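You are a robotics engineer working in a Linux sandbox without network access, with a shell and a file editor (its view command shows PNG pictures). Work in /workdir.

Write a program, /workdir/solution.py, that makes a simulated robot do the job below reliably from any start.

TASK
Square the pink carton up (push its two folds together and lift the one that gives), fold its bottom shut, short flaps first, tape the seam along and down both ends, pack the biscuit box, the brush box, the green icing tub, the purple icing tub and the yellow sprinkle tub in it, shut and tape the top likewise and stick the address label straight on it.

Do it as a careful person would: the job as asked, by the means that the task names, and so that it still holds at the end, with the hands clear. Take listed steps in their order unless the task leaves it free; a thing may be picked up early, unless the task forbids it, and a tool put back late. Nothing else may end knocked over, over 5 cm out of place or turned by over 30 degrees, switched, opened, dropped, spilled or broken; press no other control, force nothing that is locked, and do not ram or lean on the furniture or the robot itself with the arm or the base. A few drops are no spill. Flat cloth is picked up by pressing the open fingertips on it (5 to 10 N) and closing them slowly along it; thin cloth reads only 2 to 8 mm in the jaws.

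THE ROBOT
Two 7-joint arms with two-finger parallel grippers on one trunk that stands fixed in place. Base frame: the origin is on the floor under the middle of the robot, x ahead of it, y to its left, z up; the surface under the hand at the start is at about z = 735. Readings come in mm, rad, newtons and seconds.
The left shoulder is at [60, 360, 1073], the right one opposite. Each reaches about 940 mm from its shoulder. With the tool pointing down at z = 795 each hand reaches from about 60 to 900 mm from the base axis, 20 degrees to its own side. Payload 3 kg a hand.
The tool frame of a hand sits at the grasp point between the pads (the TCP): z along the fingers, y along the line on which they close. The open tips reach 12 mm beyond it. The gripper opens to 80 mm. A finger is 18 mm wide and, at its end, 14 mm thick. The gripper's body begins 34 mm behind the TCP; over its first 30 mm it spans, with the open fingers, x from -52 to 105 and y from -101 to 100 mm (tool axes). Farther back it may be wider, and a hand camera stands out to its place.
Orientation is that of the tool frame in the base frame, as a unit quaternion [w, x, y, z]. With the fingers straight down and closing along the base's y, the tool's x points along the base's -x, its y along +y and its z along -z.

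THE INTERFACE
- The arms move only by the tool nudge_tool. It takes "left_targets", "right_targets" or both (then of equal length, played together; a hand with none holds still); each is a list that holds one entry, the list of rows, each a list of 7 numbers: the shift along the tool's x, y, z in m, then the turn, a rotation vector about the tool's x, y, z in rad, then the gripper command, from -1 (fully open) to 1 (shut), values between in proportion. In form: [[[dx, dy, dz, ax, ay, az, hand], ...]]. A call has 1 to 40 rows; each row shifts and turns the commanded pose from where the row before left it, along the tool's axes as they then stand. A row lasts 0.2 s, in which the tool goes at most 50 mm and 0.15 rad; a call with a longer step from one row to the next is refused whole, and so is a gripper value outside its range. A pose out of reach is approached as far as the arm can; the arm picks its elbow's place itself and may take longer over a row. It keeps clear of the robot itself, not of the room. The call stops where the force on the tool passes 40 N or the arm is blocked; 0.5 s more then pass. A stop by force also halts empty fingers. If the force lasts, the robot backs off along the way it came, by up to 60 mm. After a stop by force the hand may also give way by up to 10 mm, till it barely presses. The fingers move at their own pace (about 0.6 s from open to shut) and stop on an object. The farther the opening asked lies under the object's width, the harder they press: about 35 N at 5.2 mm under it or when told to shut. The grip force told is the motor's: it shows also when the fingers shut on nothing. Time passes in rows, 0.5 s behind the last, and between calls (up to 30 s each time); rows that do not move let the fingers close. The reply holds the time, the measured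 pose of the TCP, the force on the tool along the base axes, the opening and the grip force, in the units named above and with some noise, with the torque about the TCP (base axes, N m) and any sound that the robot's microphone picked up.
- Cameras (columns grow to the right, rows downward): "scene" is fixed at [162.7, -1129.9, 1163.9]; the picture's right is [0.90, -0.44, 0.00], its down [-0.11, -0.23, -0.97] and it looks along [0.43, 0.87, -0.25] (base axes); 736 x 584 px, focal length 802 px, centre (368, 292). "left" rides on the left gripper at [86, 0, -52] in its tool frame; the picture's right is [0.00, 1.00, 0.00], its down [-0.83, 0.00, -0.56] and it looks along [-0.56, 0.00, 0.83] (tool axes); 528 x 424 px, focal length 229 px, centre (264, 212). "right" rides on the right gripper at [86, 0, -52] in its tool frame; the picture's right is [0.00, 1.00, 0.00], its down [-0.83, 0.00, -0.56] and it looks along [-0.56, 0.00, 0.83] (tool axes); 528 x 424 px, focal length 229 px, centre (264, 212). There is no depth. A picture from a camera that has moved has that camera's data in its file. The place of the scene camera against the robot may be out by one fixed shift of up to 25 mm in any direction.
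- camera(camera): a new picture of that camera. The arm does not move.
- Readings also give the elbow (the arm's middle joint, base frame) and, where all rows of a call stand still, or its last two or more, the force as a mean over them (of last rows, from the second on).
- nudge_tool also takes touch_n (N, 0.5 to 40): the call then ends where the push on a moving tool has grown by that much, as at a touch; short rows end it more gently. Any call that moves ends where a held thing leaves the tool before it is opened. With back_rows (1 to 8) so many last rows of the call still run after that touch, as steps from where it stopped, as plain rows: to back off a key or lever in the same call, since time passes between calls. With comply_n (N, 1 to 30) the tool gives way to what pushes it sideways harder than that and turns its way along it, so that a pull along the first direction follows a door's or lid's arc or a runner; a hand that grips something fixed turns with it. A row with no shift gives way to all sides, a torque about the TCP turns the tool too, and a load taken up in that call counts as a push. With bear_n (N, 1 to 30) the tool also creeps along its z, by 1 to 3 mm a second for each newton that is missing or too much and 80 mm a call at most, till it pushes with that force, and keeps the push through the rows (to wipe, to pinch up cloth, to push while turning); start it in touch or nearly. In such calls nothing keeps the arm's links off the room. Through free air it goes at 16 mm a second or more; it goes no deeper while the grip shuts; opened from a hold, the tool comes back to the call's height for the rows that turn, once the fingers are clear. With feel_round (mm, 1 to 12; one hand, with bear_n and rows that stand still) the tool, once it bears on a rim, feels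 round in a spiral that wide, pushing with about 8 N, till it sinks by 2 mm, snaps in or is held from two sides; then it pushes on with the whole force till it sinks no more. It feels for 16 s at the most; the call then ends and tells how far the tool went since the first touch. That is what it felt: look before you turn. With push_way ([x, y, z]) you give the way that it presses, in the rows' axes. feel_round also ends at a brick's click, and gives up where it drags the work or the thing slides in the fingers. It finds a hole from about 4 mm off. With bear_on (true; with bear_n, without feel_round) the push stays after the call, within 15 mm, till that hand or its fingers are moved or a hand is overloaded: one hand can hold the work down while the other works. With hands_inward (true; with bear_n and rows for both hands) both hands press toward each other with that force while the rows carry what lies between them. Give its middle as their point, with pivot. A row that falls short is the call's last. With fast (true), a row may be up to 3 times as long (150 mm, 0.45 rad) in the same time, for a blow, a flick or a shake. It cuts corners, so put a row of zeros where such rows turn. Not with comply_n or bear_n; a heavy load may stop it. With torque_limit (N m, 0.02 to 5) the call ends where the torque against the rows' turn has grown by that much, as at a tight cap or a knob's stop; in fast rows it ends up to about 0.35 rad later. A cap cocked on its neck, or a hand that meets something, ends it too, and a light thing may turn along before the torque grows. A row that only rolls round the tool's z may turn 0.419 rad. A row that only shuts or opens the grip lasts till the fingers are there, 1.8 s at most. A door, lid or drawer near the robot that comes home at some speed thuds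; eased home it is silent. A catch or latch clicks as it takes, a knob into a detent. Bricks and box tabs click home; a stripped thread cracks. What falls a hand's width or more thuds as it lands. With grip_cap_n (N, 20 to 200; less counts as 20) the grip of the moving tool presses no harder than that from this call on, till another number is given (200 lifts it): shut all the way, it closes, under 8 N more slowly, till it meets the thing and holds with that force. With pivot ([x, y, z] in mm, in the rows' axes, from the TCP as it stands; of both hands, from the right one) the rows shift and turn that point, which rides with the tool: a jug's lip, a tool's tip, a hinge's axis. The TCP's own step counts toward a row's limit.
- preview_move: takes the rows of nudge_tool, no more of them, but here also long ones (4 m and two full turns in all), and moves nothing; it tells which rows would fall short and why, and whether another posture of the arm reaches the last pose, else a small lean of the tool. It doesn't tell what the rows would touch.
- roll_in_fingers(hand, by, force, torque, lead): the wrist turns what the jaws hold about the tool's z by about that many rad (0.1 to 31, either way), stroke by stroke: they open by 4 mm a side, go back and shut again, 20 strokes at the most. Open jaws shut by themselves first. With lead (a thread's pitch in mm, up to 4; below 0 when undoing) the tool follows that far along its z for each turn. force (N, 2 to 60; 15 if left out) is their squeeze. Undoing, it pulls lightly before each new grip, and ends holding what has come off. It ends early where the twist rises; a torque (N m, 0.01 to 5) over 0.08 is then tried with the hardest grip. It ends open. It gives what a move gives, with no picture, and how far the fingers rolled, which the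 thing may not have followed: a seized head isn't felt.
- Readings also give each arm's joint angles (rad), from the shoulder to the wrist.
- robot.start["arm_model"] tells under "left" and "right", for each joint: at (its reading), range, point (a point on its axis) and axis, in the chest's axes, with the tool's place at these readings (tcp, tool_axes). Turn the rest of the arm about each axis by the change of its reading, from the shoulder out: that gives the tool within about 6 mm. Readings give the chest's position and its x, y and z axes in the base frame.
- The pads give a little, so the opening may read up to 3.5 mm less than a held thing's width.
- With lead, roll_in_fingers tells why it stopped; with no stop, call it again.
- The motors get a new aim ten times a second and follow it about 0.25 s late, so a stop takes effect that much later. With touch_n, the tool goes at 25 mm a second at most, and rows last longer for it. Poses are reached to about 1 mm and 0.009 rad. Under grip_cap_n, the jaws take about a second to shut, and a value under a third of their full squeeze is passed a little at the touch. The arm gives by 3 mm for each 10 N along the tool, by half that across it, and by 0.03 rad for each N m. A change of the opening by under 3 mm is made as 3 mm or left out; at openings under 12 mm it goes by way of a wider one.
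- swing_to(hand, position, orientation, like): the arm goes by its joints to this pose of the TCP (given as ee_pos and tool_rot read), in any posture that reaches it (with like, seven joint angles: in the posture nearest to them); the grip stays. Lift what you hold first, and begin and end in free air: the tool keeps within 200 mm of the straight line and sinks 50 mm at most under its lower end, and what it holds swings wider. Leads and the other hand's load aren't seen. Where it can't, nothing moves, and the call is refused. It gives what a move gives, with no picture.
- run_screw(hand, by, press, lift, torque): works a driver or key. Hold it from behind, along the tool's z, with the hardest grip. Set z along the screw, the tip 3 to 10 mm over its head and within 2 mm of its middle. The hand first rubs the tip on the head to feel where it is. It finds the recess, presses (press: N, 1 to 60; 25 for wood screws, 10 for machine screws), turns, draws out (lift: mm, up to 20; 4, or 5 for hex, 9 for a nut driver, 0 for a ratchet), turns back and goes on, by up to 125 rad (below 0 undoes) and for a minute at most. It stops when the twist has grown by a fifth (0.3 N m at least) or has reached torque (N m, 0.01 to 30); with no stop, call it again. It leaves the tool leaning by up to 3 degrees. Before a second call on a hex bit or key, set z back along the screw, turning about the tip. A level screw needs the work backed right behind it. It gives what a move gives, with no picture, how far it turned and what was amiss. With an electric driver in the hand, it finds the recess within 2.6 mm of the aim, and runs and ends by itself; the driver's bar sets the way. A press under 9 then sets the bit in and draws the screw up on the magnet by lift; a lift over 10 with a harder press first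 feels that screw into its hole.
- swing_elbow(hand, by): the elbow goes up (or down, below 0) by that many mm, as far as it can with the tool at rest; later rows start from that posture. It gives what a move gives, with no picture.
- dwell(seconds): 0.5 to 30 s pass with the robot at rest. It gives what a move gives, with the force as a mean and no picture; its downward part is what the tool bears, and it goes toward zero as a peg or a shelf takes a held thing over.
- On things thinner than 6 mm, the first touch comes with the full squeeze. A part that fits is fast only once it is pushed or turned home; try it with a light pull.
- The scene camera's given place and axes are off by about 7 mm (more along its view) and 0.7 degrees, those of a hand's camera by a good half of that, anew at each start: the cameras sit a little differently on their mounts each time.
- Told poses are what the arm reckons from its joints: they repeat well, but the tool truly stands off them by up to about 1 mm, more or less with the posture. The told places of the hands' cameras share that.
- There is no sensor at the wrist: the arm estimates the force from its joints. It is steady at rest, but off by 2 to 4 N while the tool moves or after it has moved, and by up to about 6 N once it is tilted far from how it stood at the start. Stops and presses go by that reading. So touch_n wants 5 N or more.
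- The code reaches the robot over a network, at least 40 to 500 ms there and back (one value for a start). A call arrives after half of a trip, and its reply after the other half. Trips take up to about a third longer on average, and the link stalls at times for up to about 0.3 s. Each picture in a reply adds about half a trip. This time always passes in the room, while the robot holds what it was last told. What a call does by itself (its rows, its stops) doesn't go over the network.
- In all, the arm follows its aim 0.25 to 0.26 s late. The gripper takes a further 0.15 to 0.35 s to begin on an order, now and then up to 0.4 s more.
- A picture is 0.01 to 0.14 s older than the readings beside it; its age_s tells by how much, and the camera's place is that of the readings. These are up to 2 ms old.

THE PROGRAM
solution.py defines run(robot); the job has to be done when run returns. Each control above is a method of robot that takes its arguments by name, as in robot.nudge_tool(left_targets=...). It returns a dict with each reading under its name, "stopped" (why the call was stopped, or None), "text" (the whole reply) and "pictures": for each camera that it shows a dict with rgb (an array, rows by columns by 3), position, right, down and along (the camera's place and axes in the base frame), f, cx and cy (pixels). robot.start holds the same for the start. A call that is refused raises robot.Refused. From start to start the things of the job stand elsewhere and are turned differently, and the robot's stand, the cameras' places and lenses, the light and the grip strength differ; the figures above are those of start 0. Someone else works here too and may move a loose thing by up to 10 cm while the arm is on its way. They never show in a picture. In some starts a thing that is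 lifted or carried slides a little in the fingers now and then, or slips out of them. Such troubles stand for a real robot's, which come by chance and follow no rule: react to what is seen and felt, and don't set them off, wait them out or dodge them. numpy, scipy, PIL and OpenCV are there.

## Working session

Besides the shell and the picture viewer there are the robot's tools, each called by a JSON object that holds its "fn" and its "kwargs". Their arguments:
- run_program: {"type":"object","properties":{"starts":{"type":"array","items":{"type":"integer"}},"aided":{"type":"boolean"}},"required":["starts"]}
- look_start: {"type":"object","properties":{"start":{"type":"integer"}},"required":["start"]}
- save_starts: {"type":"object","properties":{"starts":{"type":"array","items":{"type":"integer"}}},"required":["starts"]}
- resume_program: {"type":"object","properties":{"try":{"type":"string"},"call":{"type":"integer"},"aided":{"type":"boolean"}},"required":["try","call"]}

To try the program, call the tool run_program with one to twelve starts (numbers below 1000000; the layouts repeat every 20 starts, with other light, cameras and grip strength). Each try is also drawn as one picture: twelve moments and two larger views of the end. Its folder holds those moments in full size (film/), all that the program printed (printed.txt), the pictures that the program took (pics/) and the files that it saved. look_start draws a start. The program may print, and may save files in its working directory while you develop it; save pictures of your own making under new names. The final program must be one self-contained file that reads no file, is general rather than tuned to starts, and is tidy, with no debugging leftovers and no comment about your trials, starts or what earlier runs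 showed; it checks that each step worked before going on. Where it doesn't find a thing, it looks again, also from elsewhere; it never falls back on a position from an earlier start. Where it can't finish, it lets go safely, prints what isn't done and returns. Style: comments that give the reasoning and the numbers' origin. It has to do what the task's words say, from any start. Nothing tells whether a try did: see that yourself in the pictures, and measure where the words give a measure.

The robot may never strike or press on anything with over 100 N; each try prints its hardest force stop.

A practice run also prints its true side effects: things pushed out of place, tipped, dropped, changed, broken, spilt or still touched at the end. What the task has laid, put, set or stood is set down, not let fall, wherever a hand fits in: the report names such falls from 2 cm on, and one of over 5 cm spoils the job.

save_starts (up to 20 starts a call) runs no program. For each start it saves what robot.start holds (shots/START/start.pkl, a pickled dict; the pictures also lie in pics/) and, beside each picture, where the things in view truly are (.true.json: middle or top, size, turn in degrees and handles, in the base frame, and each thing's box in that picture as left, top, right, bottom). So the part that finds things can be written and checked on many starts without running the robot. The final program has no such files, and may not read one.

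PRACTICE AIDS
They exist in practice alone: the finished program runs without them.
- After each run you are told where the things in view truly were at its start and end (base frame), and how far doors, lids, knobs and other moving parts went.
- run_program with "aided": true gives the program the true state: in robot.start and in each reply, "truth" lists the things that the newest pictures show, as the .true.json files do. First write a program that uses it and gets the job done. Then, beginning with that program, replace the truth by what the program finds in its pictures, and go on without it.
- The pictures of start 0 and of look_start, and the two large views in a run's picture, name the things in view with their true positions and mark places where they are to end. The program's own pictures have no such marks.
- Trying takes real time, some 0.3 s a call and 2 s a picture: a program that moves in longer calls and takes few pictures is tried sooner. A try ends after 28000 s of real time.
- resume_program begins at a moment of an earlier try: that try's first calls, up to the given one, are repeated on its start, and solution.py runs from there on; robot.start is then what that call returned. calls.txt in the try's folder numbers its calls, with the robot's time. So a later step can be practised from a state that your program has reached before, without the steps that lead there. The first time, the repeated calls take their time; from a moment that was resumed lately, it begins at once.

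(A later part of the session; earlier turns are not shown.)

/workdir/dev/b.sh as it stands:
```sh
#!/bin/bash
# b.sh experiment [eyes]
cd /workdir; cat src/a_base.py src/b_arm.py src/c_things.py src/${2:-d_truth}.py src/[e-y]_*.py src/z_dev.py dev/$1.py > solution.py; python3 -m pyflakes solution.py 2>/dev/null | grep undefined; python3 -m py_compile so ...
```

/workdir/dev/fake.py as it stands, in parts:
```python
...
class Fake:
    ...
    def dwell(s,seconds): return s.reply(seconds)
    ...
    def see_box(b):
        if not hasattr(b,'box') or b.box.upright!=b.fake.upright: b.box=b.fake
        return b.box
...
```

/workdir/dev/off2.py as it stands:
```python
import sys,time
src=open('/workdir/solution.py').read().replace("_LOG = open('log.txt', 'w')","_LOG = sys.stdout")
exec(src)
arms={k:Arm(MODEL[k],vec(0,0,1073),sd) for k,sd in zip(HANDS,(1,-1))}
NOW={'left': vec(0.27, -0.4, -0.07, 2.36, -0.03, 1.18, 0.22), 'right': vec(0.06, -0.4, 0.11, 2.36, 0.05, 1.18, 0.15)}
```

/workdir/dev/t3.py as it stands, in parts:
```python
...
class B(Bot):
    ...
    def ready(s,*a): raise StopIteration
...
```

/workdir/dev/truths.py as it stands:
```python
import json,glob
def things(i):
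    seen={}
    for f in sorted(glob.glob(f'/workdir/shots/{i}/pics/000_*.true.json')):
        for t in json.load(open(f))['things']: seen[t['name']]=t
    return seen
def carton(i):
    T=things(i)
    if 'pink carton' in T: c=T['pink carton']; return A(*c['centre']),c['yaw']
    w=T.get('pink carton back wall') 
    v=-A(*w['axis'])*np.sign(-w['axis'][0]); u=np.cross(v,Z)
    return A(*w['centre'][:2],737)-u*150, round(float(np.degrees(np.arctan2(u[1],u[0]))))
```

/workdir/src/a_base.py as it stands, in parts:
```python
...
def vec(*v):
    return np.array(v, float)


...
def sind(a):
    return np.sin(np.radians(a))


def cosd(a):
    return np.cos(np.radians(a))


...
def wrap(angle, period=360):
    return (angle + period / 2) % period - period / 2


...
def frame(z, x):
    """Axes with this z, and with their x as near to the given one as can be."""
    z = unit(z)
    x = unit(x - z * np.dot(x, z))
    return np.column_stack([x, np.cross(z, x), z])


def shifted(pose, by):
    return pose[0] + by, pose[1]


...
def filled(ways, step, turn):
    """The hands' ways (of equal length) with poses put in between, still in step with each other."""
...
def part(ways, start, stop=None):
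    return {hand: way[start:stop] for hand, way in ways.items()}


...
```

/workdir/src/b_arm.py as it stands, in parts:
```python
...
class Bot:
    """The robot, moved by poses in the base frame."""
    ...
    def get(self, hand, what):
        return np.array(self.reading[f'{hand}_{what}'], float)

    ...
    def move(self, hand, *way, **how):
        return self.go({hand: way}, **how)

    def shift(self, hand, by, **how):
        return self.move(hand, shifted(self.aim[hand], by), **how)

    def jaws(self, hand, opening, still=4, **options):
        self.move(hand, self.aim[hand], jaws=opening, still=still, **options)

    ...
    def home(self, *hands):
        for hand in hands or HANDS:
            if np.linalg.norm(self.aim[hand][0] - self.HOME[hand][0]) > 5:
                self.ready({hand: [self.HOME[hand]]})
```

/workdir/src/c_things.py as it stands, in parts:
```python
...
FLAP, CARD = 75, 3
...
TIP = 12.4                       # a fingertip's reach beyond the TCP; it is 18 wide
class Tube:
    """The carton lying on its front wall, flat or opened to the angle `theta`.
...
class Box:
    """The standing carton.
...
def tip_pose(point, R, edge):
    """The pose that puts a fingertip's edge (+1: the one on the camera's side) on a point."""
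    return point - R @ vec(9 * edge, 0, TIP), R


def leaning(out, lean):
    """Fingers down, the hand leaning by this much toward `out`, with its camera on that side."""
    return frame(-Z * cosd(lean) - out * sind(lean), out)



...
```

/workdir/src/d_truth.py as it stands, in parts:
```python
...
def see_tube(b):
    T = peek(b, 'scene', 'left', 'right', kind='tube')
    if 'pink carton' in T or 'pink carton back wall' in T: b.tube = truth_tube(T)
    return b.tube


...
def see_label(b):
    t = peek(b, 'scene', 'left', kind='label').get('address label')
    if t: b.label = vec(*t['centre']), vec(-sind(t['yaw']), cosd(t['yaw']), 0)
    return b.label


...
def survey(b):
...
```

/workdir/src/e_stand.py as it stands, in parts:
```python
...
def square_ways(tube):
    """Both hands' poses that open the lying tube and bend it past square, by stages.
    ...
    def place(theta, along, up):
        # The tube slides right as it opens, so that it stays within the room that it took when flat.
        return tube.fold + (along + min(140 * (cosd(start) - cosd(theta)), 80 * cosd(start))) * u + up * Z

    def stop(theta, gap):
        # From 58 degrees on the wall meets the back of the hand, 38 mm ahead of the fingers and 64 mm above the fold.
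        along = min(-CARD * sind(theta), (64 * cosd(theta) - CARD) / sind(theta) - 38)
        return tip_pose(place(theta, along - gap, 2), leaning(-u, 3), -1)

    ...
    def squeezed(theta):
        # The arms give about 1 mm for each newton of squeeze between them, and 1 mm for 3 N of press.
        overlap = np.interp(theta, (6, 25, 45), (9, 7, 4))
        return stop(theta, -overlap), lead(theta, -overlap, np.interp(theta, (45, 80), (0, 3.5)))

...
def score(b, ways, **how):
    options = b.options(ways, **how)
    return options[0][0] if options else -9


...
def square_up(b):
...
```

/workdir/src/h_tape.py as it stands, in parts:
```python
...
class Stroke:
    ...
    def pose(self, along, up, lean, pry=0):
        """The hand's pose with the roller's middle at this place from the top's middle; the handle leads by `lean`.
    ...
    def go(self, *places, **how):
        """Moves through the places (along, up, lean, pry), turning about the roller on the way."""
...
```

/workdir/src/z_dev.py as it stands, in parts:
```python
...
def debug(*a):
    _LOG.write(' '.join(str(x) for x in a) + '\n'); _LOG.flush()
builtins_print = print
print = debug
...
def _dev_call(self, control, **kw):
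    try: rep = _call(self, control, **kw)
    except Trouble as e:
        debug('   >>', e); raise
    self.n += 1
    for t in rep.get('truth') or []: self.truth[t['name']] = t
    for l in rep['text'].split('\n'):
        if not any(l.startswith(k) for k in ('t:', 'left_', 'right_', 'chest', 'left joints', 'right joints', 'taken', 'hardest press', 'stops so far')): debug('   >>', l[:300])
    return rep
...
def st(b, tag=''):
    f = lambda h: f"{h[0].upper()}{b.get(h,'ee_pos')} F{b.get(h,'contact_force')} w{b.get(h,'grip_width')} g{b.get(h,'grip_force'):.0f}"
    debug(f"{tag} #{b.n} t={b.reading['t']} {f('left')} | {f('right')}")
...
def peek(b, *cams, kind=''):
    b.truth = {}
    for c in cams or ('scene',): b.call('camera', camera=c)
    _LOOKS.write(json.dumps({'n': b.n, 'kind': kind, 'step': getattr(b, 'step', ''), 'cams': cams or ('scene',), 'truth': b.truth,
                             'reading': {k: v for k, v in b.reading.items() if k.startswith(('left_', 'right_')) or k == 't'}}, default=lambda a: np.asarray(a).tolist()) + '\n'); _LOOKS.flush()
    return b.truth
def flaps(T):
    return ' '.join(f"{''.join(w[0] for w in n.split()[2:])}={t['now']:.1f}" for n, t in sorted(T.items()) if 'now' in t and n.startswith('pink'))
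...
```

```bash
cd /workdir; grep -v 'roll option' runs/066_start13/log.txt | awk '/===== pack/,0' | cut -c1-220 | sed -n 1,28p; python3 - <<'E'
import json
for l in open('runs/066_start13/looks.jsonl'):
    d=json.loads(l)
    if 'purple' in d['kind'] or (d['step']=='pack' and d['kind']=='box'):
        t=d['truth'].get('purple icing tub'); print(d['n'],d['kind'],d['cams'],d['reading']['t'],t and (t['centre'],t['tilt']),d['reading']['left_ee_pos'],d['reading']['left_grip_width'])
E
ls runs/066_start13/pics | grep png | tail -32 | tr '\n' ' '
```

```text
===== pack 221 466.6
green icing tub (np.float64(0.785871760042242), 'right', np.int64(285), np.int64(1), 15, np.float64(0.7113030243297771), np.float64(0.7892496256245121))
ready left 0.10 [-0.05, -0.12, -0.06, 1.88, -0.01, 1.38, -0.11]
ready right 0.71 [0.22, 0.26, 0.04, 1.9, -0.43, 1.02, -1.34]
grip #230 t=482.5 L[ 580.   419.7 1199.6] F[-0.7 -1.3 -0.4] w0.0 g24 | R[ 666.5 -255.3  769.8] F[0.2 0.8 1.3] w46.8 g31
ready right 0.79 [0.41, 0.06, 0.33, 2.22, -0.58, 0.88, -1.98]
box [463.6 -14.3 839. ] 85.0 tilt 90 z 787.0 btf=-71.7 bw=92.3 fbf=90.2 ftf=-70.8 ltf=-72.2 lw=87.7 rtf=-71.0 rw=87.7
  in hand [-3.8  0.6 16.1] tilt 14 w 46.8
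in False #238 t=494.0 L[ 579.6  419.7 1199.8] F[-1.1 -1.   0.2] w0.0 g24 | R[499.1 -36.4 796.5] F[-0.8  1.5  0.2] w46.8 g31
  in hand [-5.6  0.4 16.2] tilt 15 w 46.8
  lies at [-27.5  37.9 760. ] 10 0.0
purple icing tub (np.float64(0.7958179185730744), 'left', np.int64(180), np.int64(-1), 15, np.float64(0.3799999987999991), np.float64(0.8448958738141104))
ready right 1.00 [-0.1, -0.12, -0.01, 1.88, -0.0, 1.38, -0.11]
ready left 0.38 [-0.08, 0.09, 0.02, 2.08, -0.02, 1.32, -0.05]
grip #252 t=515.8 L[508.1 339.3 768.5] F[ 0.5 -0.9 -0.9] w38.0 g31 | R[ 579.8 -420.  1200. ] F[-0.8  0.8  0.2] w55.8 g0
ready left 0.85 [0.31, 0.14, 0.4, 2.1, 0.38, 1.1, 0.37]
box [463.6 -14.3 839. ] 85.0 tilt 90 z 787.0 bbf=90.1 btf=-71.7 bw=92.3 ftf=-70.8 ltf=-72.1 lw=87.7 rbf=89.9 rtf=-71.0 rw=87.7
  in hand [ 7.1 -1.4 13.4] tilt 74 w 38.0
in False #260 t=528.5 L[425.9 -30.7 796.6] F[-1.3  0.   1.7] w38.0 g30 | R[ 580.  -420.3 1200.1] F[-0.3  1.1  0.5] w55.8 g0
  in hand [ 7.3 -1.9 13.7] tilt 74 w 38.0
  lies at [-28.9 -47.3 764. ] 77 -175.0
make way [np.float64(-41.757017457487564), 15, np.float64(5.1303247272006445)] [ 438.6 -114.3  839. ] [15, 15, 15]
ready right 0.71 [0.04, -0.42, 0.09, 2.33, 0.04, 1.24, 0.11]
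ready left 0.61 [0.35, 0.07, 0.47, 2.34, -0.05, 0.74, -2.3]
box [463.6 -14.3 839. ] 85.0 tilt 90 z 787.0 bbf=90.1 btf=-71.7 bw=92.3 ftf=-70.8 ltf=-72.1 lw=87.7 rbf=89.9 rtf=-71.0 rw=87.7
box [449.6  -8.  839. ] 90.0 tilt 90 z 787.0 bbf=90.1 btf=-71.7 bw=92.3 ftf=-70.8 ltf=-72.1 lw=87.7 rbf=89.9 rtf=-70.9 rw=87.7
ready left -0.36 [0.62, 0.3, 0.25, 2.02, -0.1, 0.84, -0.65]
box [449.6  -8.  839. ] 90.0 tilt 90 z 787.0 bbf=90.1 btf=-71.7 bw=92.3 fbf=90.2 ftf=-70.8 ltf=-72.1 rbf=89.9 rtf=-70.9 rw=87.7
235 box ['scene', 'left', 'right'] 486.7 ([544.0, 392.0, 753.0], 0) [579.5, 419.9, 1199.7] 0.0
247 thing purple icing tub ['left'] 507.7 ([544.0, 392.0, 753.0], 0) [544.3, 391.6, 1009.1] 66.2
249 thing purple icing tub ['left'] 509.9 ([508.0, 340.0, 753.0], 0) [544.1, 391.4, 839.4] 66.2
257 box ['scene', 'left', 'right'] 520.5 ([415.0, -31.0, 990.0], 74) [426.5, -28.2, 999.5] 38.0
261 in purple icing tub ['left'] 528.5 ([414.0, -34.0, 787.0], 74) [425.9, -30.7, 796.6] 38.0
265 packed purple icing tub ['left'] 534.6 ([414.0, -39.0, 764.0], 77) [426.2, -30.2, 999.7] 56.0
271 box ['scene', 'left', 'right'] 543.0 ([414.0, -39.0, 764.0], 77) [410.1, -9.6, 948.1] 80.0
277 box ['scene', 'left', 'right'] 549.7 ([403.0, -36.0, 764.0], 77) [389.8, -7.8, 947.7] 80.0
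281 box ['scene', 'left', 'right'] 554.2 ([403.0, -36.0, 764.0], 77) [449.5, -92.2, 948.3] 80.0
241_scene.png 242_left.png 243_right.png 248_scene.png 249_left.png 250_right.png 254_right.png 256_right.png 262_scene.png 263_left.png 264_right.png 268_right.png 272_right.png 276_left.png 278_left.png 285_scene.png 286_left.png 287_right.png 291_left.png 295_left.png 299_scene.png 300_left.png 301_right.png 305_scene.png 306_left.png 307_right.png 309_scene.png 310_left.png 311_right.png 315_scene.png 316_left.png 317_right.png 
```

```bash
cd /workdir; ls runs/066_start4/pics | grep png | tail -28 | head -12 | tr '\n' ' '; python3 - <<'E'
import cv2,numpy as np,glob
fs=sorted(glob.glob('runs/066_start4/pics/*_right.png'))
print(fs[-3:])
a=cv2.imread('runs/066_start4/pics/526_scene.png')[150:420,430:736]
a=cv2.resize(a,None,fx=2.2,fy=2.2,interpolation=cv2.INTER_CUBIC)
b=cv2.imread(fs[-1]); c=cv2.imread(fs[-1].replace('right','left').replace(fs[-1].split('/')[-1][:3],'%03d'%(int(fs[-1].split('/')[-1][:3])-1)))
o=np.zeros((848,528+a.shape[1],3),np.uint8); o[:a.shape[0],:a.shape[1]]=a; o[:424,a.shape[1]:]=b; o[424:,a.shape[1]:]=c
cv2.imwrite('v/m.png',o)
E
```

```text
455_right.png 460_scene.png 461_left.png 462_right.png 485_scene.png 486_right.png 494_scene.png 495_left.png 496_right.png 498_left.png 502_scene.png 503_left.png ['runs/066_start4/pics/462_right.png', 'runs/066_start4/pics/486_right.png', 'runs/066_start4/pics/496_right.png']
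```

View /workdir/v/m.png

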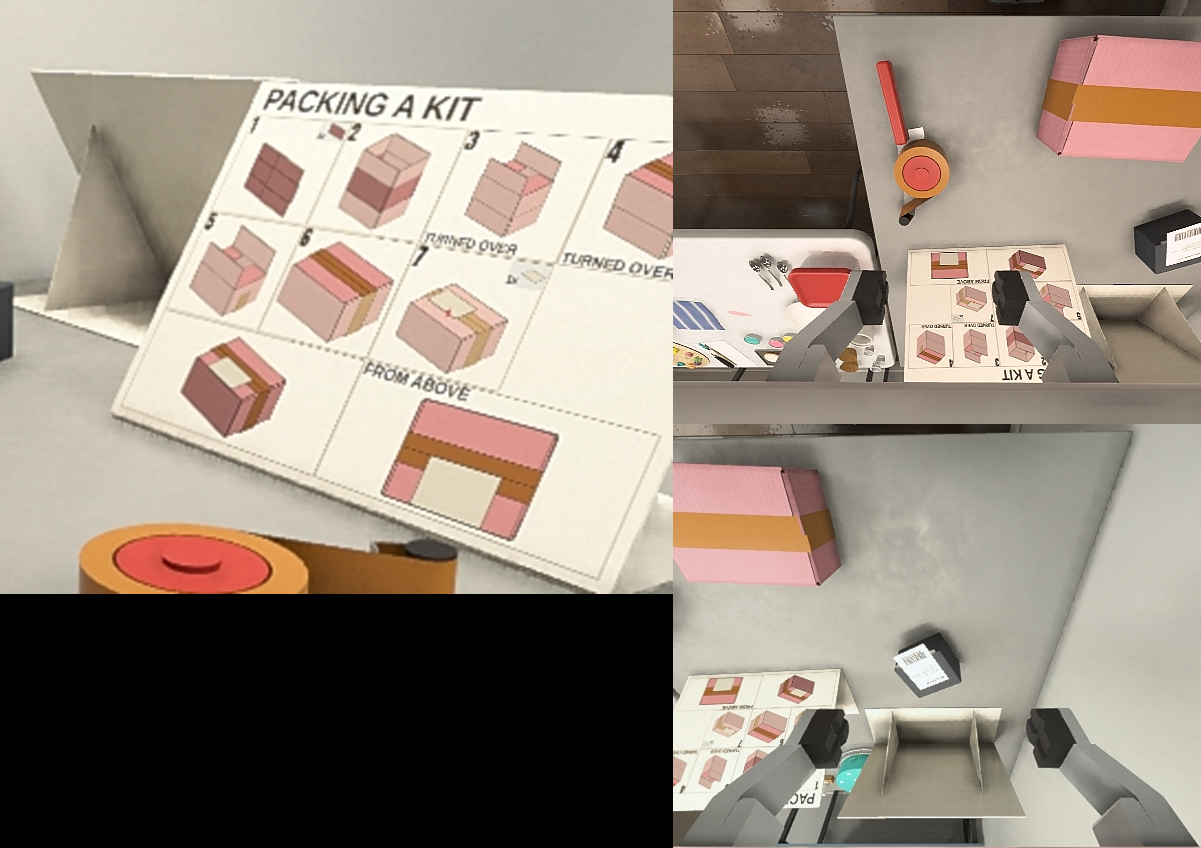

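```bash
cd /workdir; sed -i "s/'taken', 'hardest press', 'stops so far'/'taken', 'stops so far'/" src/z_dev.py
cat > dev/e31.py <<'E'
def run(robot):
    b = Bot(robot); b.opening['left'] = 50
    tube = Tube(436., 141.4, -64.0, 2.0)
    w = filled(square_ways(tube)['raise'], 6, 0.13)
    n = len(w['left'])
    for i in range(0, n, 3):
        try: b.go(part(w, i, i + 3), step=7)
        except Trouble as e: debug(e)
        T = peek(b, 'scene')
        f = lambda h: vec(b.get(h, 'contact_force') @ tube.u, b.get(h, 'contact_force') @ tube.v, b.get(h, 'contact_force')[2])
        e = lambda h: (lambda d: vec(d @ tube.u, d @ tube.v, d[2]))(b.pose(h)[0] - b.aim[h][0])
        debug(i, 'L', f('left'), e('left'), b.get('left','torque'), 'R', f('right'), e('right'), flaps(T)[:0], [T[k]['now'] for k in T if k.endswith('right wall')], T.get('pink carton', {}).get('centre'), T.get('pink carton', {}).get('tilt'))
E
dev/b.sh e31
```

```text
(no output)
```

{"fn": "resume_program", "kwargs": {"try": "066_start8", "call": 24, "aided": true}}

```text
start 8: the program ran to its end; ended at 69 s after 28 calls; force stops 0; side effects: parcel right is still touched; parcel back is still touched; parcel left is still touched; picture: runs/067_start8/film.png
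truly, at the start (base frame, mm): pink carton middle [482.0, 47.0, 737.0], turned -64.0 degrees; biscuit box middle [813.0, 81.0, 752.0], turned 113.0 degrees; pink carton inside top [441.0, 27.0, 813.0], turned -64.0 degrees; brush box middle [711.0, 24.0, 745.0], turned -96.0 degrees; green icing tub middle [657.0, -261.0, 753.0], turned -125.0 degrees; purple icing tub middle [635.0, 215.0, 753.0], turned 71.0 degrees; yellow sprinkle tub middle [439.0, 226.0, 753.0], turned 100.0 degrees; address label middle [726.0, 233.0, 810.0], turned -98.0 degrees; pink carton right wall middle [560.0, -116.0, 739.0], turned to 2.0 degrees (shut 90.0, open 0.0); pink carton right top flap middle [636.0, -79.0, 739.0], turned to -0.0 degrees (shut 90.0, open 0.0); pink carton back wall middle [547.0, -89.0, 746.0], turned to 178.0 degrees (shut 90.0, open 0.0); red tape gun middle [562.0, -398.0, 764.0], turned 9.0 degrees; carton leaflet middle [882.0, -215.0, 868.0], turned -94.0 degrees; pink carton left top flap middle [545.0, 110.0, 743.0], turned to 0.0 degrees (shut 90.0, open 0.0); pink carton back top flap middle [627.0, -50.0, 746.0], turned to 0.0 degrees (shut 90.0, open 0.0); pink carton right bottom flap middle [483.0, -152.0, 739.0], turned to -0.0 degrees (shut 90.0, open 0.0)
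truly, at the end (base frame, mm): pink carton middle [520.0, -31.0, 737.0], turned -64.0 degrees; biscuit box middle [813.0, 81.0, 752.0], turned 113.0 degrees; pink carton inside top [479.0, -50.0, 813.0], turned -64.0 degrees; brush box middle [711.0, 24.0, 745.0], turned -96.0 degrees; green icing tub middle [657.0, -261.0, 753.0], turned -125.0 degrees; purple icing tub middle [635.0, 215.0, 753.0], turned 71.0 degrees; yellow sprinkle tub middle [440.0, 326.0, 753.0], turned 101.0 degrees; address label middle [726.0, 233.0, 810.0], turned -98.0 degrees; pink carton back wall middle [519.0, -30.0, 890.0], turned to 89.8 degrees (shut 90.0, open 0.0); pink carton left wall middle [473.0, 66.0, 814.0], turned to 90.2 degrees (shut 90.0, open 0.0); pink carton right wall middle [566.0, -127.0, 814.0], turned to 90.2 degrees (shut 90.0, open 0.0); pink carton back top flap middle [600.0, 8.0, 890.0], turned to 0.0 degrees (shut 90.0, open 0.0); pink carton back bottom flap middle [439.0, -68.0, 890.0], turned to 0.0 degrees (shut 90.0, open 0.0); pink carton left bottom flap middle [397.0, 29.0, 814.0], turned to 0.0 degrees (shut 90.0, open 0.0); pink carton left top flap middle [550.0, 103.0, 814.0], turned to 0.0 degrees (shut 90.0, open 0.0); pink carton right top flap middle [642.0, -90.0, 813.0], turned to -0.0 degrees (shut 90.0, open 0.0)
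truly, parts that move: pink carton right wall turns from 90 (shut) to 0 (open) degrees: 2 at the start, 2 to 90.2 on the way, 90.2 at the end; pink carton right top flap turns from 90 (shut) to 0 (open) degrees: -0 at the start, -0 to -0 on the way, -0 at the end; pink carton back wall turns from 90 (shut) to 0 (open) degrees: 178 at the start, 89.8 to 178 on the way, 89.8 at the end; pink carton left top flap turns from 90 (shut) to 0 (open) degrees: 0 at the start, 0 to 0 on the way, 0 at the end; pink carton back top flap turns from 90 (shut) to 0 (open) degrees: 0 at the start, 0 to 0 on the way, 0 at the end; pink carton right bottom flap turns from 90 (shut) to 0 (open) degrees: -0 at the start, -0 to -0 on the way, -0 at the end; pink carton back bottom flap turns from 90 (shut) to 0 (open) degrees: 0 at the start, 0 to 0 on the way, 0 at the end; pink carton left wall turns from 90 (shut) to 0 (open) degrees: 2 at the start, 2 to 90.2 on the way, 90.2 at the end
```

```bash
cd /workdir; cut -c1-220 runs/067*/log.txt | head -60
```

```text
0 L [-20.9   0.7   2.9] [-7.7 -1.1 -0.5] [ 0.1  0.5 -0.3] R [19.8  0.4  1.7] [9.  0.4 1.2]  [6.6] [482.0, 45.0, 737.0] 0
3 L [-21.3  -0.7   3.1] [-6.6 -1.  -0.6] [ 0.   0.2 -0.3] R [17.   2.9  5.1] [8.5 0.7 1.3]  [12.9] [483.0, 43.0, 737.0] 0
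6 L [-18.6   0.8   4.8] [-6.  -0.6 -0.6] [-0.1  0.4 -0.3] R [14.4 -0.7  5.8] [7.  0.3 2.3]  [20.4] [485.0, 39.0, 737.0] 0
9 L [-15.3  -0.2   2.2] [-5.2 -0.9 -1. ] [-0.1  0.4 -0.2] R [14.2 -0.   8.1] [5.8 0.4 2.5]  [27.4] [488.0, 33.0, 737.0] 0
12 L [-13.6  -1.2   2.3] [-4.1 -0.9 -0.9] [-0.1  0.3 -0.3] R [11.6  3.   7.6] [4.7 0.2 2.7]  [34.3] [492.0, 25.0, 737.0] 0
15 L [-9.3 -0.5 -2.4] [-3.4 -0.6 -0.9] [ 0.   0.2 -0.2] R [8.7 0.5 6.3] [3.4 0.5 2.2]  [41.2] [496.0, 17.0, 737.0] 0
18 L [-7.1 -1.  -0.5] [-2.2 -0.5 -1. ] [ 0.1  0.3 -0.2] R [5.8 1.3 5.3] [2.6 0.4 1.9]  [48.5] [502.0, 5.0, 737.0] 0
21 L [-11.1   1.6   1.9] [-2.6 -0.2 -0. ] [-0.6  0.1 -0.1] R [9.8 0.9 2.8] [3.9 0.5 1.3]  [55.2] [508.0, -7.0, 737.0] 0
24 L [-16.2   0.1   9.3] [-3.4  0.7  3.2] [-1.2 -0.1 -0.1] R [13.7 -0.4  3.4] [ 5.4 -0.4  0.4]  [60.5] [513.0, -17.0, 737.0] 0
27 L [-18.2   0.1  14.3] [-3.   1.1  5.4] [-1.4 -0.4 -0.1] R [14.8  1.2  2.6] [ 5.8 -0.2  0.5]  [65.7] [515.0, -19.0, 738.0] 0
30 L [-17.    0.1  16.5] [-2.5  1.3  7.2] [-1.5 -0.7 -0.1] R [12.7  0.2  2.8] [ 5.5 -0.1  0.5]  [71.7] [515.0, -20.0, 737.0] 0
33 L [-20.    0.3  18.1] [-2.   1.6  7.7] [-1.7 -0.7 -0. ] R [13.7 -0.6  2.2] [6.  0.1 1. ]  [77.2] [515.0, -20.0, 737.0] 0
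36 L [-12.8   0.2   8.3] [-2.   0.5  3.2] [-0.9 -0.4  0. ] R [8.5 1.3 5.4] [3.6 0.6 3.1]  [86.6] [518.0, -28.0, 737.0] 0
39 L [-12.1   0.5   7. ] [-1.9  0.3  2.1] [-0.9 -0.3 -0. ] R [ 7.1 -0.6  7.1] [1.9 0.7 2.7]  [90.2] [520.0, -31.0, 737.0] 0
```

```bash
cd /workdir; cat > src/j_label.py <<'E'


# ---------------------------------------------------------------- the address label

LABEL_LENGTH, LABEL_WIDTH = 114, 76
LABEL_BITE = 17                  # how much of the label's free end the fingers take


def pinching(tip, way, pitch, side):
    """Fingers one above the other with their tips on this point, pointing along `way` and down by `pitch`."""
    z = way * cosd(pitch) - Z * sind(pitch)
    return tip - z * TIP, frame(z, side * np.cross(Z, way))


def peel_way(label, side):
    """Takes the end that overhangs the feeder. The gripper's body clears the table from a pitch of 30 degrees on,
    and at that slope the label's stiff end clears the feeder only if the tips close 9 mm above it."""
    middle, way = label
    pose = pinching(middle - way * (LABEL_LENGTH / 2 - LABEL_BITE) + 9 * Z, way, 33, side)
    return [shifted(pose, Z * up - way * back) for back, up in ((60, 200), (50, 30), (0, 0), (35, 45), (60, 200))]


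def label_spot(box, along):
    # As on the leaflet: in the middle of one long flap's length, 33 mm beside the seam.
    return box.top + 33 * box.f + along * box.s


def lay_way(box, side):
    """The hanging end lands first; the hand then draws back and down, so that the label trails and cannot curl under."""
    return [pinching(label_spot(box, along) + up * Z, -box.s, 45, side)
            for along, up in ((40, 230), (-8, 115), (-6, 84), (10, 68), (24, 46), (32, 28), (35, 18))]


def press_way(box, along, lean):
    pose = tip_pose(label_spot(box, along), leaning(-box.s, lean), 1 if lean else 0)
    return [shifted(pose, up * Z) for up in (10, -8)]


def press(b, box, along, lean):
    above, below = press_way(box, along, lean)
    b.move('right', above, step=20)
    touched = b.move('right', below, touch_n=9); st(b, f'press {touched}')
    b.dwell(0.5)
    return above


def lab(b, tag):
    t = peek(b, 'scene', 'right', kind='label ' + tag).get('address label'); box = b.box
    if t: d = vec(*t['centre']) - box.top; debug('   label', tag, vec(d @ box.s, d @ box.f, d[2]), 'yaw', wrap(t['yaw'] + 90 - box.yaw, 180), 'tilt', t['tilt'], vec(*t['foot_top_z']) - box.top[2], t['size'])


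def stick_label(b):
    side = max((1, -1), key=lambda side: min(score(b, {'left': way}, alone=True) for way in (peel_way(b.label, side), lay_way(b.box, side))))
    debug('label side', side, [[score(b, {'left': way}, alone=True) for way in (peel_way(b.label, s), lay_way(b.box, s))] for s in (1, -1)])
    b.ready({'left': peel_way(b.label, side)}, 46)
    b.move('left', peel_way(see_label(b), side)[1])
    way = peel_way(see_label(b), side)
    b.move('left', way[1]); b.move('left', way[2], step=6, still=1)
    b.jaws('left', 0); st(b, 'pinched'); lab(b, 'pinched')
    b.move('left', way[3], step=6); b.move('left', way[4], step=20)
    lay = lay_way(b.box, side)
    watch = shifted(press_way(b.box, -38, 25)[0], 130 * Z - 70 * b.box.s)
    b.ready({'left': lay + lay[-1:] * 2, 'right': [watch] * len(lay) + [press_way(b.box, a, 25)[1] for a in (-38, -10)]})
    b.jaws('right', 36, still=0)
    box = see_box(b); lay = lay_way(box, side)
    b.move('left', *lay[:2], step=15); lab(b, 'hanging')
    for pose in lay[2:]:
        b.move('left', pose, step=5); st(b); lab(b, 'laying')
    b.move('right', press(b, box, -42, 25)); lab(b, 'pressed')
    above = press(b, box, -12, 25)
    b.jaws('left', 8); st(b, 'open'); lab(b, 'open')
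    b.shift('left', -30 * lay[-1][1][:, 2], step=4); st(b, 'out'); lab(b, 'out')
    b.shift('left', 150 * Z + 100 * box.s)
    b.move('right', above)
    b.home('left')
    for along in (12, 42, -42):
        b.move('right', press(b, box, along, 0))
    b.shift('right', 150 * Z); lab(b, 'done')
    b.home(); lab(b, 'done'); peek(b, 'left')
E
cat > dev/e32.py <<'E'
def run(robot):
    b = Bot(robot)
    b.box = Box(454.5, 2.9, 87, True, -2.4); b.label = vec(744, 262, 810), vec(sind(62), cosd(62), 0)
    b.blocks['feeder'] = [(756, 268, -62, 60, 71, 810, 0)]
    try: stick_label(b)
    except Trouble as e: builtins_print('TROUBLE', e); st(b); peek(b, 'scene', 'left', 'right')
E
dev/b.sh e32; cat dev/fake.py | head -50; python3 dev/fake.py 4; tail -30 /tmp/fake.log | cut -c1-200 | grep 'side\|ready'; sed -n '490,500p' runs/066_start4/calls.txt
```

```text
"""Dry run of solution.py on a robot that only integrates its rows: finds crashes, tells nothing about physics."""
import sys,pickle,copy,time
exec(open('/workdir/dev/off2.py').read().replace("_LOG = sys.stdout","_LOG = open('/tmp/fake.log','w')"))
A=vec
exec(open('/workdir/dev/truths.py').read())
class Fake:
    class Refused(Exception): pass
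    def __init__(s,i):
        s.start=pickle.load(open(f'/workdir/shots/{i}/start.pkl','rb')); s.T=list(things(i).values()); s.start['truth']=s.T
        s.r={k:v for k,v in s.start.items() if k not in('pictures','truth')}; s.r.update(text='',stopped=None); s.n=0
        s.arms={h:Arm(s.start['arm_model'][h],vec(*s.start['chest position']),sd) for h,sd in zip(HANDS,(1,-1))}
    def pose(s,h):
        w,x,y,z=s.r[h+'_tool_rot']; return vec(*s.r[h+'_ee_pos']),Rotation.from_quat([x,y,z,w]).as_matrix()
    def put(s,h,p,R,q=None):
        x,y,z,w=Rotation.from_matrix(R).as_quat(); s.r[h+'_ee_pos']=p; s.r[h+'_tool_rot']=[w,x,y,z]
        s.r[h+'_joint angles']=s.arms[h].inverse((p,R),np.array([s.r[h+'_joint angles'] if q is None else q]))[0][0]
    def reply(s,dt): s.n+=1; s.r['t']+=dt; return dict(s.r)
    def nudge_tool(s,**k):
        for h in HANDS:
            for row in k.get(h+'_targets',[[]])[0]:
                assert np.linalg.norm(row[:3])<=0.05 and np.linalg.norm(row[3:6])<=0.15 and abs(row[6])<=1,row
                p,R=s.pose(h); s.put(h,p+R@vec(*row[:3])*1000,R@Rotation.from_rotvec(row[3:6]).as_matrix()); s.r[h+'_grip_width']=40*(1-row[6]); n=len(k[h+'_targets'][0])
        return s.reply(0.2*n+0.8)
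    def swing_to(s,hand,position,orientation,like):
        w,x,y,z=orientation; s.put(hand,vec(*position),Rotation.from_quat([x,y,z,w]).as_matrix(),like); return s.reply(3)
    def dwell(s,seconds): return s.reply(seconds)
    def camera(s,camera): return dict(s.reply(0.3),truth=s.T,pictures={camera:s.start['pictures'][camera]})
if __name__=='__main__':
    _wp=work_place
    def work_place(b,up):
        b.fake=_wp(b,up); return b.fake
    def see_box(b):
        if not hasattr(b,'box') or b.box.upright!=b.fake.upright: b.box=b.fake
        return b.box
    for i in sys.argv[1:]:
        f=Fake(int(i)); t=time.time(); run(f); builtins_print('calls',f.n,'sim',round(f.r['t']),'cpu',round(time.time()-t))
label side -1 [[np.float64(0.7842700430641162), np.float64(0.09755454786853512)], [np.float64(0.7846412054658807), np.float64(0.6830353391978821)]]
ready left 0.78 [0.27, 0.09, 0.08, 2.24, -1.56, 0.68, -2.61]
ready left 0.47 [0.26, -0.16, 0.19, 2.34, 1.03, 0.9, -0.26]
ready right 0.47 [0.39, -0.13, 0.09, 2.48, 0.66, 0.66, -1.54]
490 893.4 s camera
491 893.7 s camera
492 897.0 s nudge_tool
493 897.2 s camera
494 897.4 s cameraTraceback (most recent call last):
  File "/workdir/dev/fake.py", line 36, in <module>
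    f=Fake(int(i)); t=time.time(); run(f); builtins_print('calls',f.n,'sim',round(f.r['t']),'cpu',round(time.time()-t))
                                   ~~~^^^
  File "<string>", line 1161, in run
  File "<string>", line 1096, in stick_label
  File "/workdir/dev/fake.py", line 33, in see_box
    if not hasattr(b,'box') or b.box.upright!=b.fake.upright: b.box=b.fake
                                              ^^^^^^
AttributeError: 'Bot' object has no attribute 'fake'
```

```bash
cd /workdir; python3 - <<'E'
s=open('dev/fake.py').read()
s=s.replace("        if not hasattr(b,'box') or b.box.upright!=b.fake.upright: b.box=b.fake","        if hasattr(b,'fake') and (not hasattr(b,'box') or b.box.upright!=b.fake.upright): b.box=b.fake")
open('dev/fake.py','w').write(s)
E
python3 dev/fake.py 4
```

```text
calls 72 sim 79 cpu 0
```

{"fn": "resume_program", "kwargs": {"try": "066_start4", "call": 466, "aided": true}}

```text
start 4: the program ran to its end; ended at 901 s after 24 calls; force stops 11, the hardest at 55 N; side effects: kit brushes on the floor; parcel label is still touched; parcel is still touched; kit green was dropped, not set down; green icing tub was let fall 8 cm into its place; picture: runs/068_start4/film.png
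truly, at the start (base frame, mm): pink carton middle [505.0, 48.0, 737.0], turned -88.0 degrees; biscuit box middle [765.0, 119.0, 752.0], turned -30.0 degrees; pink carton inside top [460.0, 46.0, 813.0], turned -88.0 degrees; brush box middle [735.0, -85.0, 745.0], turned -105.0 degrees; green icing tub middle [747.0, -213.0, 753.0], turned -69.0 degrees; purple icing tub middle [537.0, 416.0, 753.0], turned -84.0 degrees; yellow sprinkle tub middle [409.0, 281.0, 753.0], turned -60.0 degrees; address label middle [744.0, 262.0, 810.0], turned -62.0 degrees; pink carton back top flap middle [600.0, -98.0, 746.0], turned to 0.0 degrees (shut 90.0, open 0.0); pink carton right top flap middle [597.0, -128.0, 739.0], turned to -0.0 degrees (shut 90.0, open 0.0); pink carton back wall middle [511.0, -102.0, 746.0], turned to 178.0 degrees (shut 90.0, open 0.0); pink carton right wall middle [513.0, -132.0, 739.0], turned to 2.0 degrees (shut 90.0, open 0.0); pink carton back bottom flap middle [423.0, -106.0, 746.0], turned to 0.0 degrees (shut 90.0, open 0.0); pink carton right bottom flap middle [428.0, -136.0, 739.0], turned to -0.0 degrees (shut 90.0, open 0.0); pink carton front top flap middle [594.0, 52.0, 737.0], turned to 0.0 degrees (shut 90.0, open 0.0); red tape gun middle [541.0, -348.0, 764.0], turned 9.0 degrees
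truly, at the end (base frame, mm): pink carton middle [186.0, 74.0, 716.0], turned -115.0 degrees; biscuit box middle [431.0, -7.0, 773.0], turned 159.0 degrees; pink carton inside top [214.0, 99.0, 797.0], turned -115.0 degrees; green icing tub middle [481.0, -36.0, 753.0], turned -43.0 degrees; purple icing tub middle [429.0, -60.0, 753.0], turned -133.0 degrees; yellow sprinkle tub middle [386.0, 348.0, 753.0], turned -71.0 degrees; address label middle [154.0, 97.0, 1030.0], turned 156.0 degrees; pink carton back bottom flap middle [271.0, 105.0, 893.0], turned to -58.1 degrees (shut 90.0, open 0.0); pink carton right bottom flap middle [146.0, 28.0, 864.0], turned to -0.3 degrees (shut 90.0, open 0.0); pink carton back top flap middle [355.0, 23.0, 803.0], turned to -46.6 degrees (shut 90.0, open 0.0); pink carton back wall middle [290.0, 65.0, 829.0], turned to 94.2 degrees (shut 90.0, open 0.0); pink carton front bottom flap middle [146.0, 122.0, 777.0], turned to 23.0 degrees (shut 90.0, open 0.0); pink carton right wall middle [196.0, -19.0, 814.0], turned to 85.8 degrees (shut 90.0, open 0.0); pink carton left bottom flap middle [233.0, 211.0, 778.0], turned to -9.2 degrees (shut 90.0, open 0.0); pink carton right top flap middle [248.0, -64.0, 763.0], turned to 4.3 degrees (shut 90.0, open 0.0); red tape gun middle [542.0, -348.0, 764.0], turned 9.0 degrees
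truly, parts that move: pink carton back top flap turns from 90 (shut) to 0 (open) degrees: 0 at the start, -105.6 to 0 on the way, -46.6 at the end; pink carton right top flap turns from 90 (shut) to 0 (open) degrees: -0 at the start, -92.7 to 6.5 on the way, 4.3 at the end; pink carton back wall turns from 90 (shut) to 0 (open) degrees: 178 at the start, 45 to 178 on the way, 94.2 at the end; pink carton right wall turns from 90 (shut) to 0 (open) degrees: 2 at the start, 2 to 135 on the way, 85.8 at the end; pink carton back bottom flap turns from 90 (shut) to 0 (open) degrees: 0 at the start, -120.6 to 25.8 on the way, -58.1 at the end; pink carton right bottom flap turns from 90 (shut) to 0 (open) degrees: -0 at the start, -2 to 8.2 on the way, -0.3 at the end; pink carton front top flap turns from 90 (shut) to 0 (open) degrees: 0 at the start, -2.8 to 1.7 on the way, -1.8 at the end; pink carton left wall turns from 90 (shut) to 0 (open) degrees: 2 at the start, 2 to 135 on the way, 85.8 at the end
TROUBLE a pose was out of reach
```

```bash
cd /workdir; cut -c1-200 runs/068*/log.txt | head -70
```

```text
label side -1 [[np.float64(0.7762184159376451), np.float64(0.09755454786853512)], [np.float64(0.7758535622929791), np.float64(0.6833834947264275)]]
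   >> hardest press of base, trunk or arm so far: 47 N
   >> hardest press of base, trunk or arm so far: 47 N
ready left 0.78 [0.0, 0.1, 0.36, 2.24, -1.58, 0.7, -2.61]
   >> hardest press of base, trunk or arm so far: 47 N
   >> hardest press of base, trunk or arm so far: 47 N
   >> hardest press of base, trunk or arm so far: 47 N
   >> hardest press of base, trunk or arm so far: 47 N
pinched #10 t=878.9 L[698.9 235.7 830.4] F[-7.8  2.8 11.5] w0.8 g24 | R[ 479.5 -300.1 1140.3] F[-0.3 -0.6 -0.7] w50.1 g0
   label pinched [275.1 279.5 -23. ] yaw -59.0 tilt 0 [-32. -15.] [76.0, 114.0, 0.0]
   >> hardest press of base, trunk or arm so far: 47 N
   >> hardest press of base, trunk or arm so far: 47 N
   >> hardest press of base, trunk or arm so far: 47 N
ready left 0.47 [0.06, -0.17, 0.38, 2.34, 1.06, 0.93, -0.27]
   >> hardest press of base, trunk or arm so far: 47 N
ready right 0.47 [0.28, -0.13, 0.19, 2.48, 0.67, 0.67, -1.55]
   >> hardest press of base, trunk or arm so far: 47 N
box [114.5 101.3 839. ] 65.0 tilt 45 z 716.0 bbf=-58.1 btf=-46.6 bw=94.2 ftf=-1.8 ltf=56.2 lw=85.8 rbf=-0.4 rtf=4.3 rw=85.8
   >> left hand out of reach, approached as far as the arm can: row 24 (row 24: the arm would meet the robot's body; short by 14.0 mm and 0.0 rad)
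   >> hardest press of base, trunk or arm so far: 47 N
 #21 t=900.3 L[ 167.2  131.1 1079.4] F[-1.3 -2.3 -1. ] w0.3 g24 | R[ 481.7 -103.8  996.8] F[ 1.2 -0.4  0.2] w36.1 g0
```

```bash
cd /workdir; sed -i "s/'taken', 'stops so far'/'taken', 'hardest press', 'stops so far'/" src/z_dev.py
python3 - <<'E'
s=open('src/e_stand.py').read()
s=s.replace("""        # From 58 degrees on the wall meets the back of the hand, 38 mm ahead of the fingers and 64 mm above the fold.
        along = min(-CARD * sind(theta), (64 * cosd(theta) - CARD) / sind(theta) - 38)
        return tip_pose(place(theta, along - gap, 2), leaning(-u, 3), -1)""","""        # From 55 degrees on the wall meets the back of the hand, 42 mm ahead of the fingers and 64 mm above the fold.
        along = min(-CARD * sind(theta), (64 * cosd(theta) - CARD) / sind(theta) - 42)
        return tip_pose(place(theta, along - gap, 2.7), leaning(-u, 3), -1)""")
s=s.replace("(9, 7, 4))","(9, 7, 3.5))")
open('src/e_stand.py','w').write(s)
s=open('src/j_label.py').read()
s=s.replace("+ 9 * Z, way, 33, side)","+ LIFT * Z, way, PITCH, side)").replace("LABEL_BITE = 17 ","LIFT, PITCH = 14, 30\nLABEL_BITE = 17 ")
s=s.replace("b.ready({'left': peel_way(b.label, side)}, 46)","b.ready({'left': peel_way(b.label, side)}, 56)")
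s=s.replace("    b.move('left', way[3], step=6);","    b.move('left', shifted(way[2], 8 * Z), step=4); st(b); lab(b, 'lifted'); peek(b, 'left')\n    b.move('left', way[3], step=6);")
open('src/j_label.py','w').write(s)
E
cat > dev/e32.py <<'E'
def see_box(b): return b.box
def run(robot):
    b = Bot(robot)
    survey(b); square_up(b); t = see_tube(b); b.home()
    mid = t.fold + (105 + 150 * cosd(t.theta)) * t.u
    b.box = Box(*mid[:2], t.yaw, True); b.box.top = mid + 156.5 * Z - 33 * b.box.f
    try: stick_label(b)
    except Trouble as e: builtins_print('TROUBLE', e); st(b); peek(b, 'scene', 'left', 'right')
E
dev/b.sh e32
```

```text
(no output)
```

{"fn": "run_program", "kwargs": {"starts": [4,14], "aided": true}}

```text
start 4: the program ran to its end; ended at 147 s after 112 calls; force stops 0; side effects: parcel label is still touched; picture: runs/069_start4/film.png
truly, at the start (base frame, mm): pink carton middle [505.0, 48.0, 737.0], turned -88.0 degrees; biscuit box middle [765.0, 119.0, 752.0], turned -30.0 degrees; pink carton inside top [460.0, 46.0, 813.0], turned -88.0 degrees; brush box middle [735.0, -85.0, 745.0], turned -105.0 degrees; green icing tub middle [747.0, -213.0, 753.0], turned -69.0 degrees; purple icing tub middle [537.0, 416.0, 753.0], turned -84.0 degrees; yellow sprinkle tub middle [409.0, 281.0, 753.0], turned -60.0 degrees; address label middle [744.0, 262.0, 810.0], turned -62.0 degrees; pink carton back top flap middle [600.0, -98.0, 746.0], turned to 0.0 degrees (shut 90.0, open 0.0); pink carton right top flap middle [597.0, -128.0, 739.0], turned to -0.0 degrees (shut 90.0, open 0.0); pink carton back wall middle [511.0, -102.0, 746.0], turned to 178.0 degrees (shut 90.0, open 0.0); pink carton right wall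 middle [513.0, -132.0, 739.0], turned to 2.0 degrees (shut 90.0, open 0.0); pink carton back bottom flap middle [423.0, -106.0, 746.0], turned to 0.0 degrees (shut 90.0, open 0.0); pink carton right bottom flap middle [428.0, -136.0, 739.0], turned to -0.0 degrees (shut 90.0, open 0.0); pink carton front top flap middle [594.0, 52.0, 737.0], turned to 0.0 degrees (shut 90.0, open 0.0); red tape gun middle [541.0, -348.0, 764.0], turned 9.0 degrees
truly, at the end (base frame, mm): pink carton middle [508.0, 44.0, 737.0], turned -88.0 degrees; biscuit box middle [765.0, 119.0, 752.0], turned -30.0 degrees; pink carton inside top [463.0, 42.0, 813.0], turned -88.0 degrees; brush box middle [735.0, -85.0, 745.0], turned -105.0 degrees; green icing tub middle [747.0, -213.0, 753.0], turned -69.0 degrees; purple icing tub middle [537.0, 416.0, 753.0], turned -84.0 degrees; yellow sprinkle tub middle [409.0, 281.0, 753.0], turned -60.0 degrees; address label middle [492.0, 304.0, 1074.0], turned 180.0 degrees; pink carton back wall middle [511.0, -85.0, 818.0], turned to 148.8 degrees (shut 90.0, open 0.0); red tape gun middle [541.0, -348.0, 764.0], turned 9.0 degrees; pink carton back bottom flap middle [423.0, -87.0, 818.0], turned to 0.0 degrees (shut 90.0, open 0.0); pink carton right wall middle [513.0, -127.0, 776.0], turned to 31.2 degrees (shut 90.0, open 0.0); pink carton right bottom flap middle [428.0, -129.0, 776.0], turned to -0.0 degrees (shut 90.0, open 0.0); pink carton back top flap middle [600.0, -82.0, 818.0], turned to 0.0 degrees (shut 90.0, open 0.0); pink carton left wall middle [506.0, 85.0, 779.0], turned to 31.2 degrees (shut 90.0, open 0.0); pink carton right top flap middle [597.0, -124.0, 776.0], turned to -0.0 degrees (shut 90.0, open 0.0)
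truly, parts that move: pink carton back top flap turns from 90 (shut) to 0 (open) degrees: 0 at the start, 0 to 0 on the way, 0 at the end; pink carton right top flap turns from 90 (shut) to 0 (open) degrees: -0 at the start, -0 to -0 on the way, -0 at the end; pink carton back wall turns from 90 (shut) to 0 (open) degrees: 178 at the start, 97.7 to 178 on the way, 148.8 at the end; pink carton right wall turns from 90 (shut) to 0 (open) degrees: 2 at the start, 2 to 82.3 on the way, 31.2 at the end; pink carton back bottom flap turns from 90 (shut) to 0 (open) degrees: 0 at the start, 0 to 0 on the way, 0 at the end; pink carton right bottom flap turns from 90 (shut) to 0 (open) degrees: -0 at the start, -0 to -0 on the way, -0 at the end; pink carton front top flap turns from 90 (shut) to 0 (open) degrees: 0 at the start, 0 to 0.1 on the way, 0.1 at the end; pink carton left wall turns from 90 (shut) to 0 (open) degrees: 2 at the start, 2 to 82.3 on the way, 31.2 at the end

start 14: the program ran to its end; ended at 79 s after 77 calls; force stops 0; side effects: parcel label is still touched; picture: runs/069_start14/film.png
truly, at the start (base frame, mm): pink carton middle [415.0, 15.0, 737.0], turned -90.0 degrees; biscuit box middle [661.0, 51.0, 752.0], turned 150.0 degrees; pink carton inside top [370.0, 15.0, 813.0], turned -90.0 degrees; brush box middle [590.0, -120.0, 745.0], turned -90.0 degrees; green icing tub middle [623.0, -237.0, 753.0], turned -70.0 degrees; purple icing tub middle [318.0, 321.0, 753.0], turned -89.0 degrees; yellow sprinkle tub middle [319.0, 161.0, 753.0], turned 170.0 degrees; address label middle [530.0, 245.0, 810.0], turned -90.0 degrees; carton leaflet middle [769.0, -245.0, 868.0], turned -90.0 degrees; label feeder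 middle [556.0, 245.0, 772.0], turned -90.0 degrees; pink carton back top flap middle [504.0, -135.0, 746.0], turned to 0.0 degrees (shut 90.0, open 0.0); pink carton right top flap middle [500.0, -165.0, 739.0], turned to -0.0 degrees (shut 90.0, open 0.0); pink carton left top flap middle [500.0, 45.0, 743.0], turned to 0.0 degrees (shut 90.0, open 0.0); pink carton left wall middle [415.0, 45.0, 743.0], turned to 2.0 degrees (shut 90.0, open 0.0); pink carton front top flap middle [504.0, 15.0, 737.0], turned to 0.0 degrees (shut 90.0, open 0.0); red tape gun middle [454.0, -386.0, 764.0], turned 10.0 degrees
truly, at the end (base frame, mm): pink carton middle [415.0, 14.0, 737.0], turned -90.0 degrees; biscuit box middle [661.0, 51.0, 752.0], turned 150.0 degrees; pink carton inside top [370.0, 14.0, 813.0], turned -90.0 degrees; brush box middle [590.0, -120.0, 745.0], turned -90.0 degrees; green icing tub middle [623.0, -237.0, 753.0], turned -70.0 degrees; purple icing tub middle [318.0, 321.0, 753.0], turned -89.0 degrees; yellow sprinkle tub middle [319.0, 161.0, 753.0], turned 170.0 degrees; address label middle [461.0, 245.0, 994.0], turned -90.0 degrees; label feeder middle [556.0, 245.0, 772.0], turned -90.0 degrees; pink carton left wall middle [414.0, 57.0, 780.0], turned to 32.2 degrees (shut 90.0, open 0.0); pink carton left top flap middle [499.0, 57.0, 780.0], turned to 0.0 degrees (shut 90.0, open 0.0); pink carton left bottom flap middle [330.0, 57.0, 780.0], turned to 0.0 degrees (shut 90.0, open 0.0); pink carton back top flap middle [504.0, -112.0, 821.0], turned to -0.0 degrees (shut 90.0, open 0.0); pink carton back wall middle [415.0, -112.0, 821.0], turned to 147.8 degrees (shut 90.0, open 0.0); pink carton front top flap middle [504.0, 15.0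, 737.0], turned to 0.1 degrees (shut 90.0, open 0.0); pink carton front bottom flap middle [326.0, 14.0, 737.0], turned to 0.1 degrees (shut 90.0, open 0.0)
truly, parts that move: pink carton back top flap turns from 90 (shut) to 0 (open) degrees: 0 at the start, 0 to 0 on the way, -0 at the end; pink carton right top flap turns from 90 (shut) to 0 (open) degrees: -0 at the start, -0 to -0 on the way, -0 at the end; pink carton left top flap turns from 90 (shut) to 0 (open) degrees: 0 at the start, 0 to 0 on the way, 0 at the end; pink carton left wall turns from 90 (shut) to 0 (open) degrees: 2 at the start, 2 to 85 on the way, 32.2 at the end; pink carton front top flap turns from 90 (shut) to 0 (open) degrees: 0 at the start, 0 to 0.1 on the way, 0.1 at the end; pink carton back wall turns from 90 (shut) to 0 (open) degrees: 178 at the start, 95 to 178 on the way, 147.8 at the end; pink carton right wall turns from 90 (shut) to 0 (open) degrees: 2 at the start, 2 to 85 on the way, 32.2 at the end; pink carton right bottom flap turns from 90 (shut) to 0 (open) degrees: -0 at the start, -0 to -0 on the way, -0 at the end
TROUBLE the left arm finds no way to its place
```

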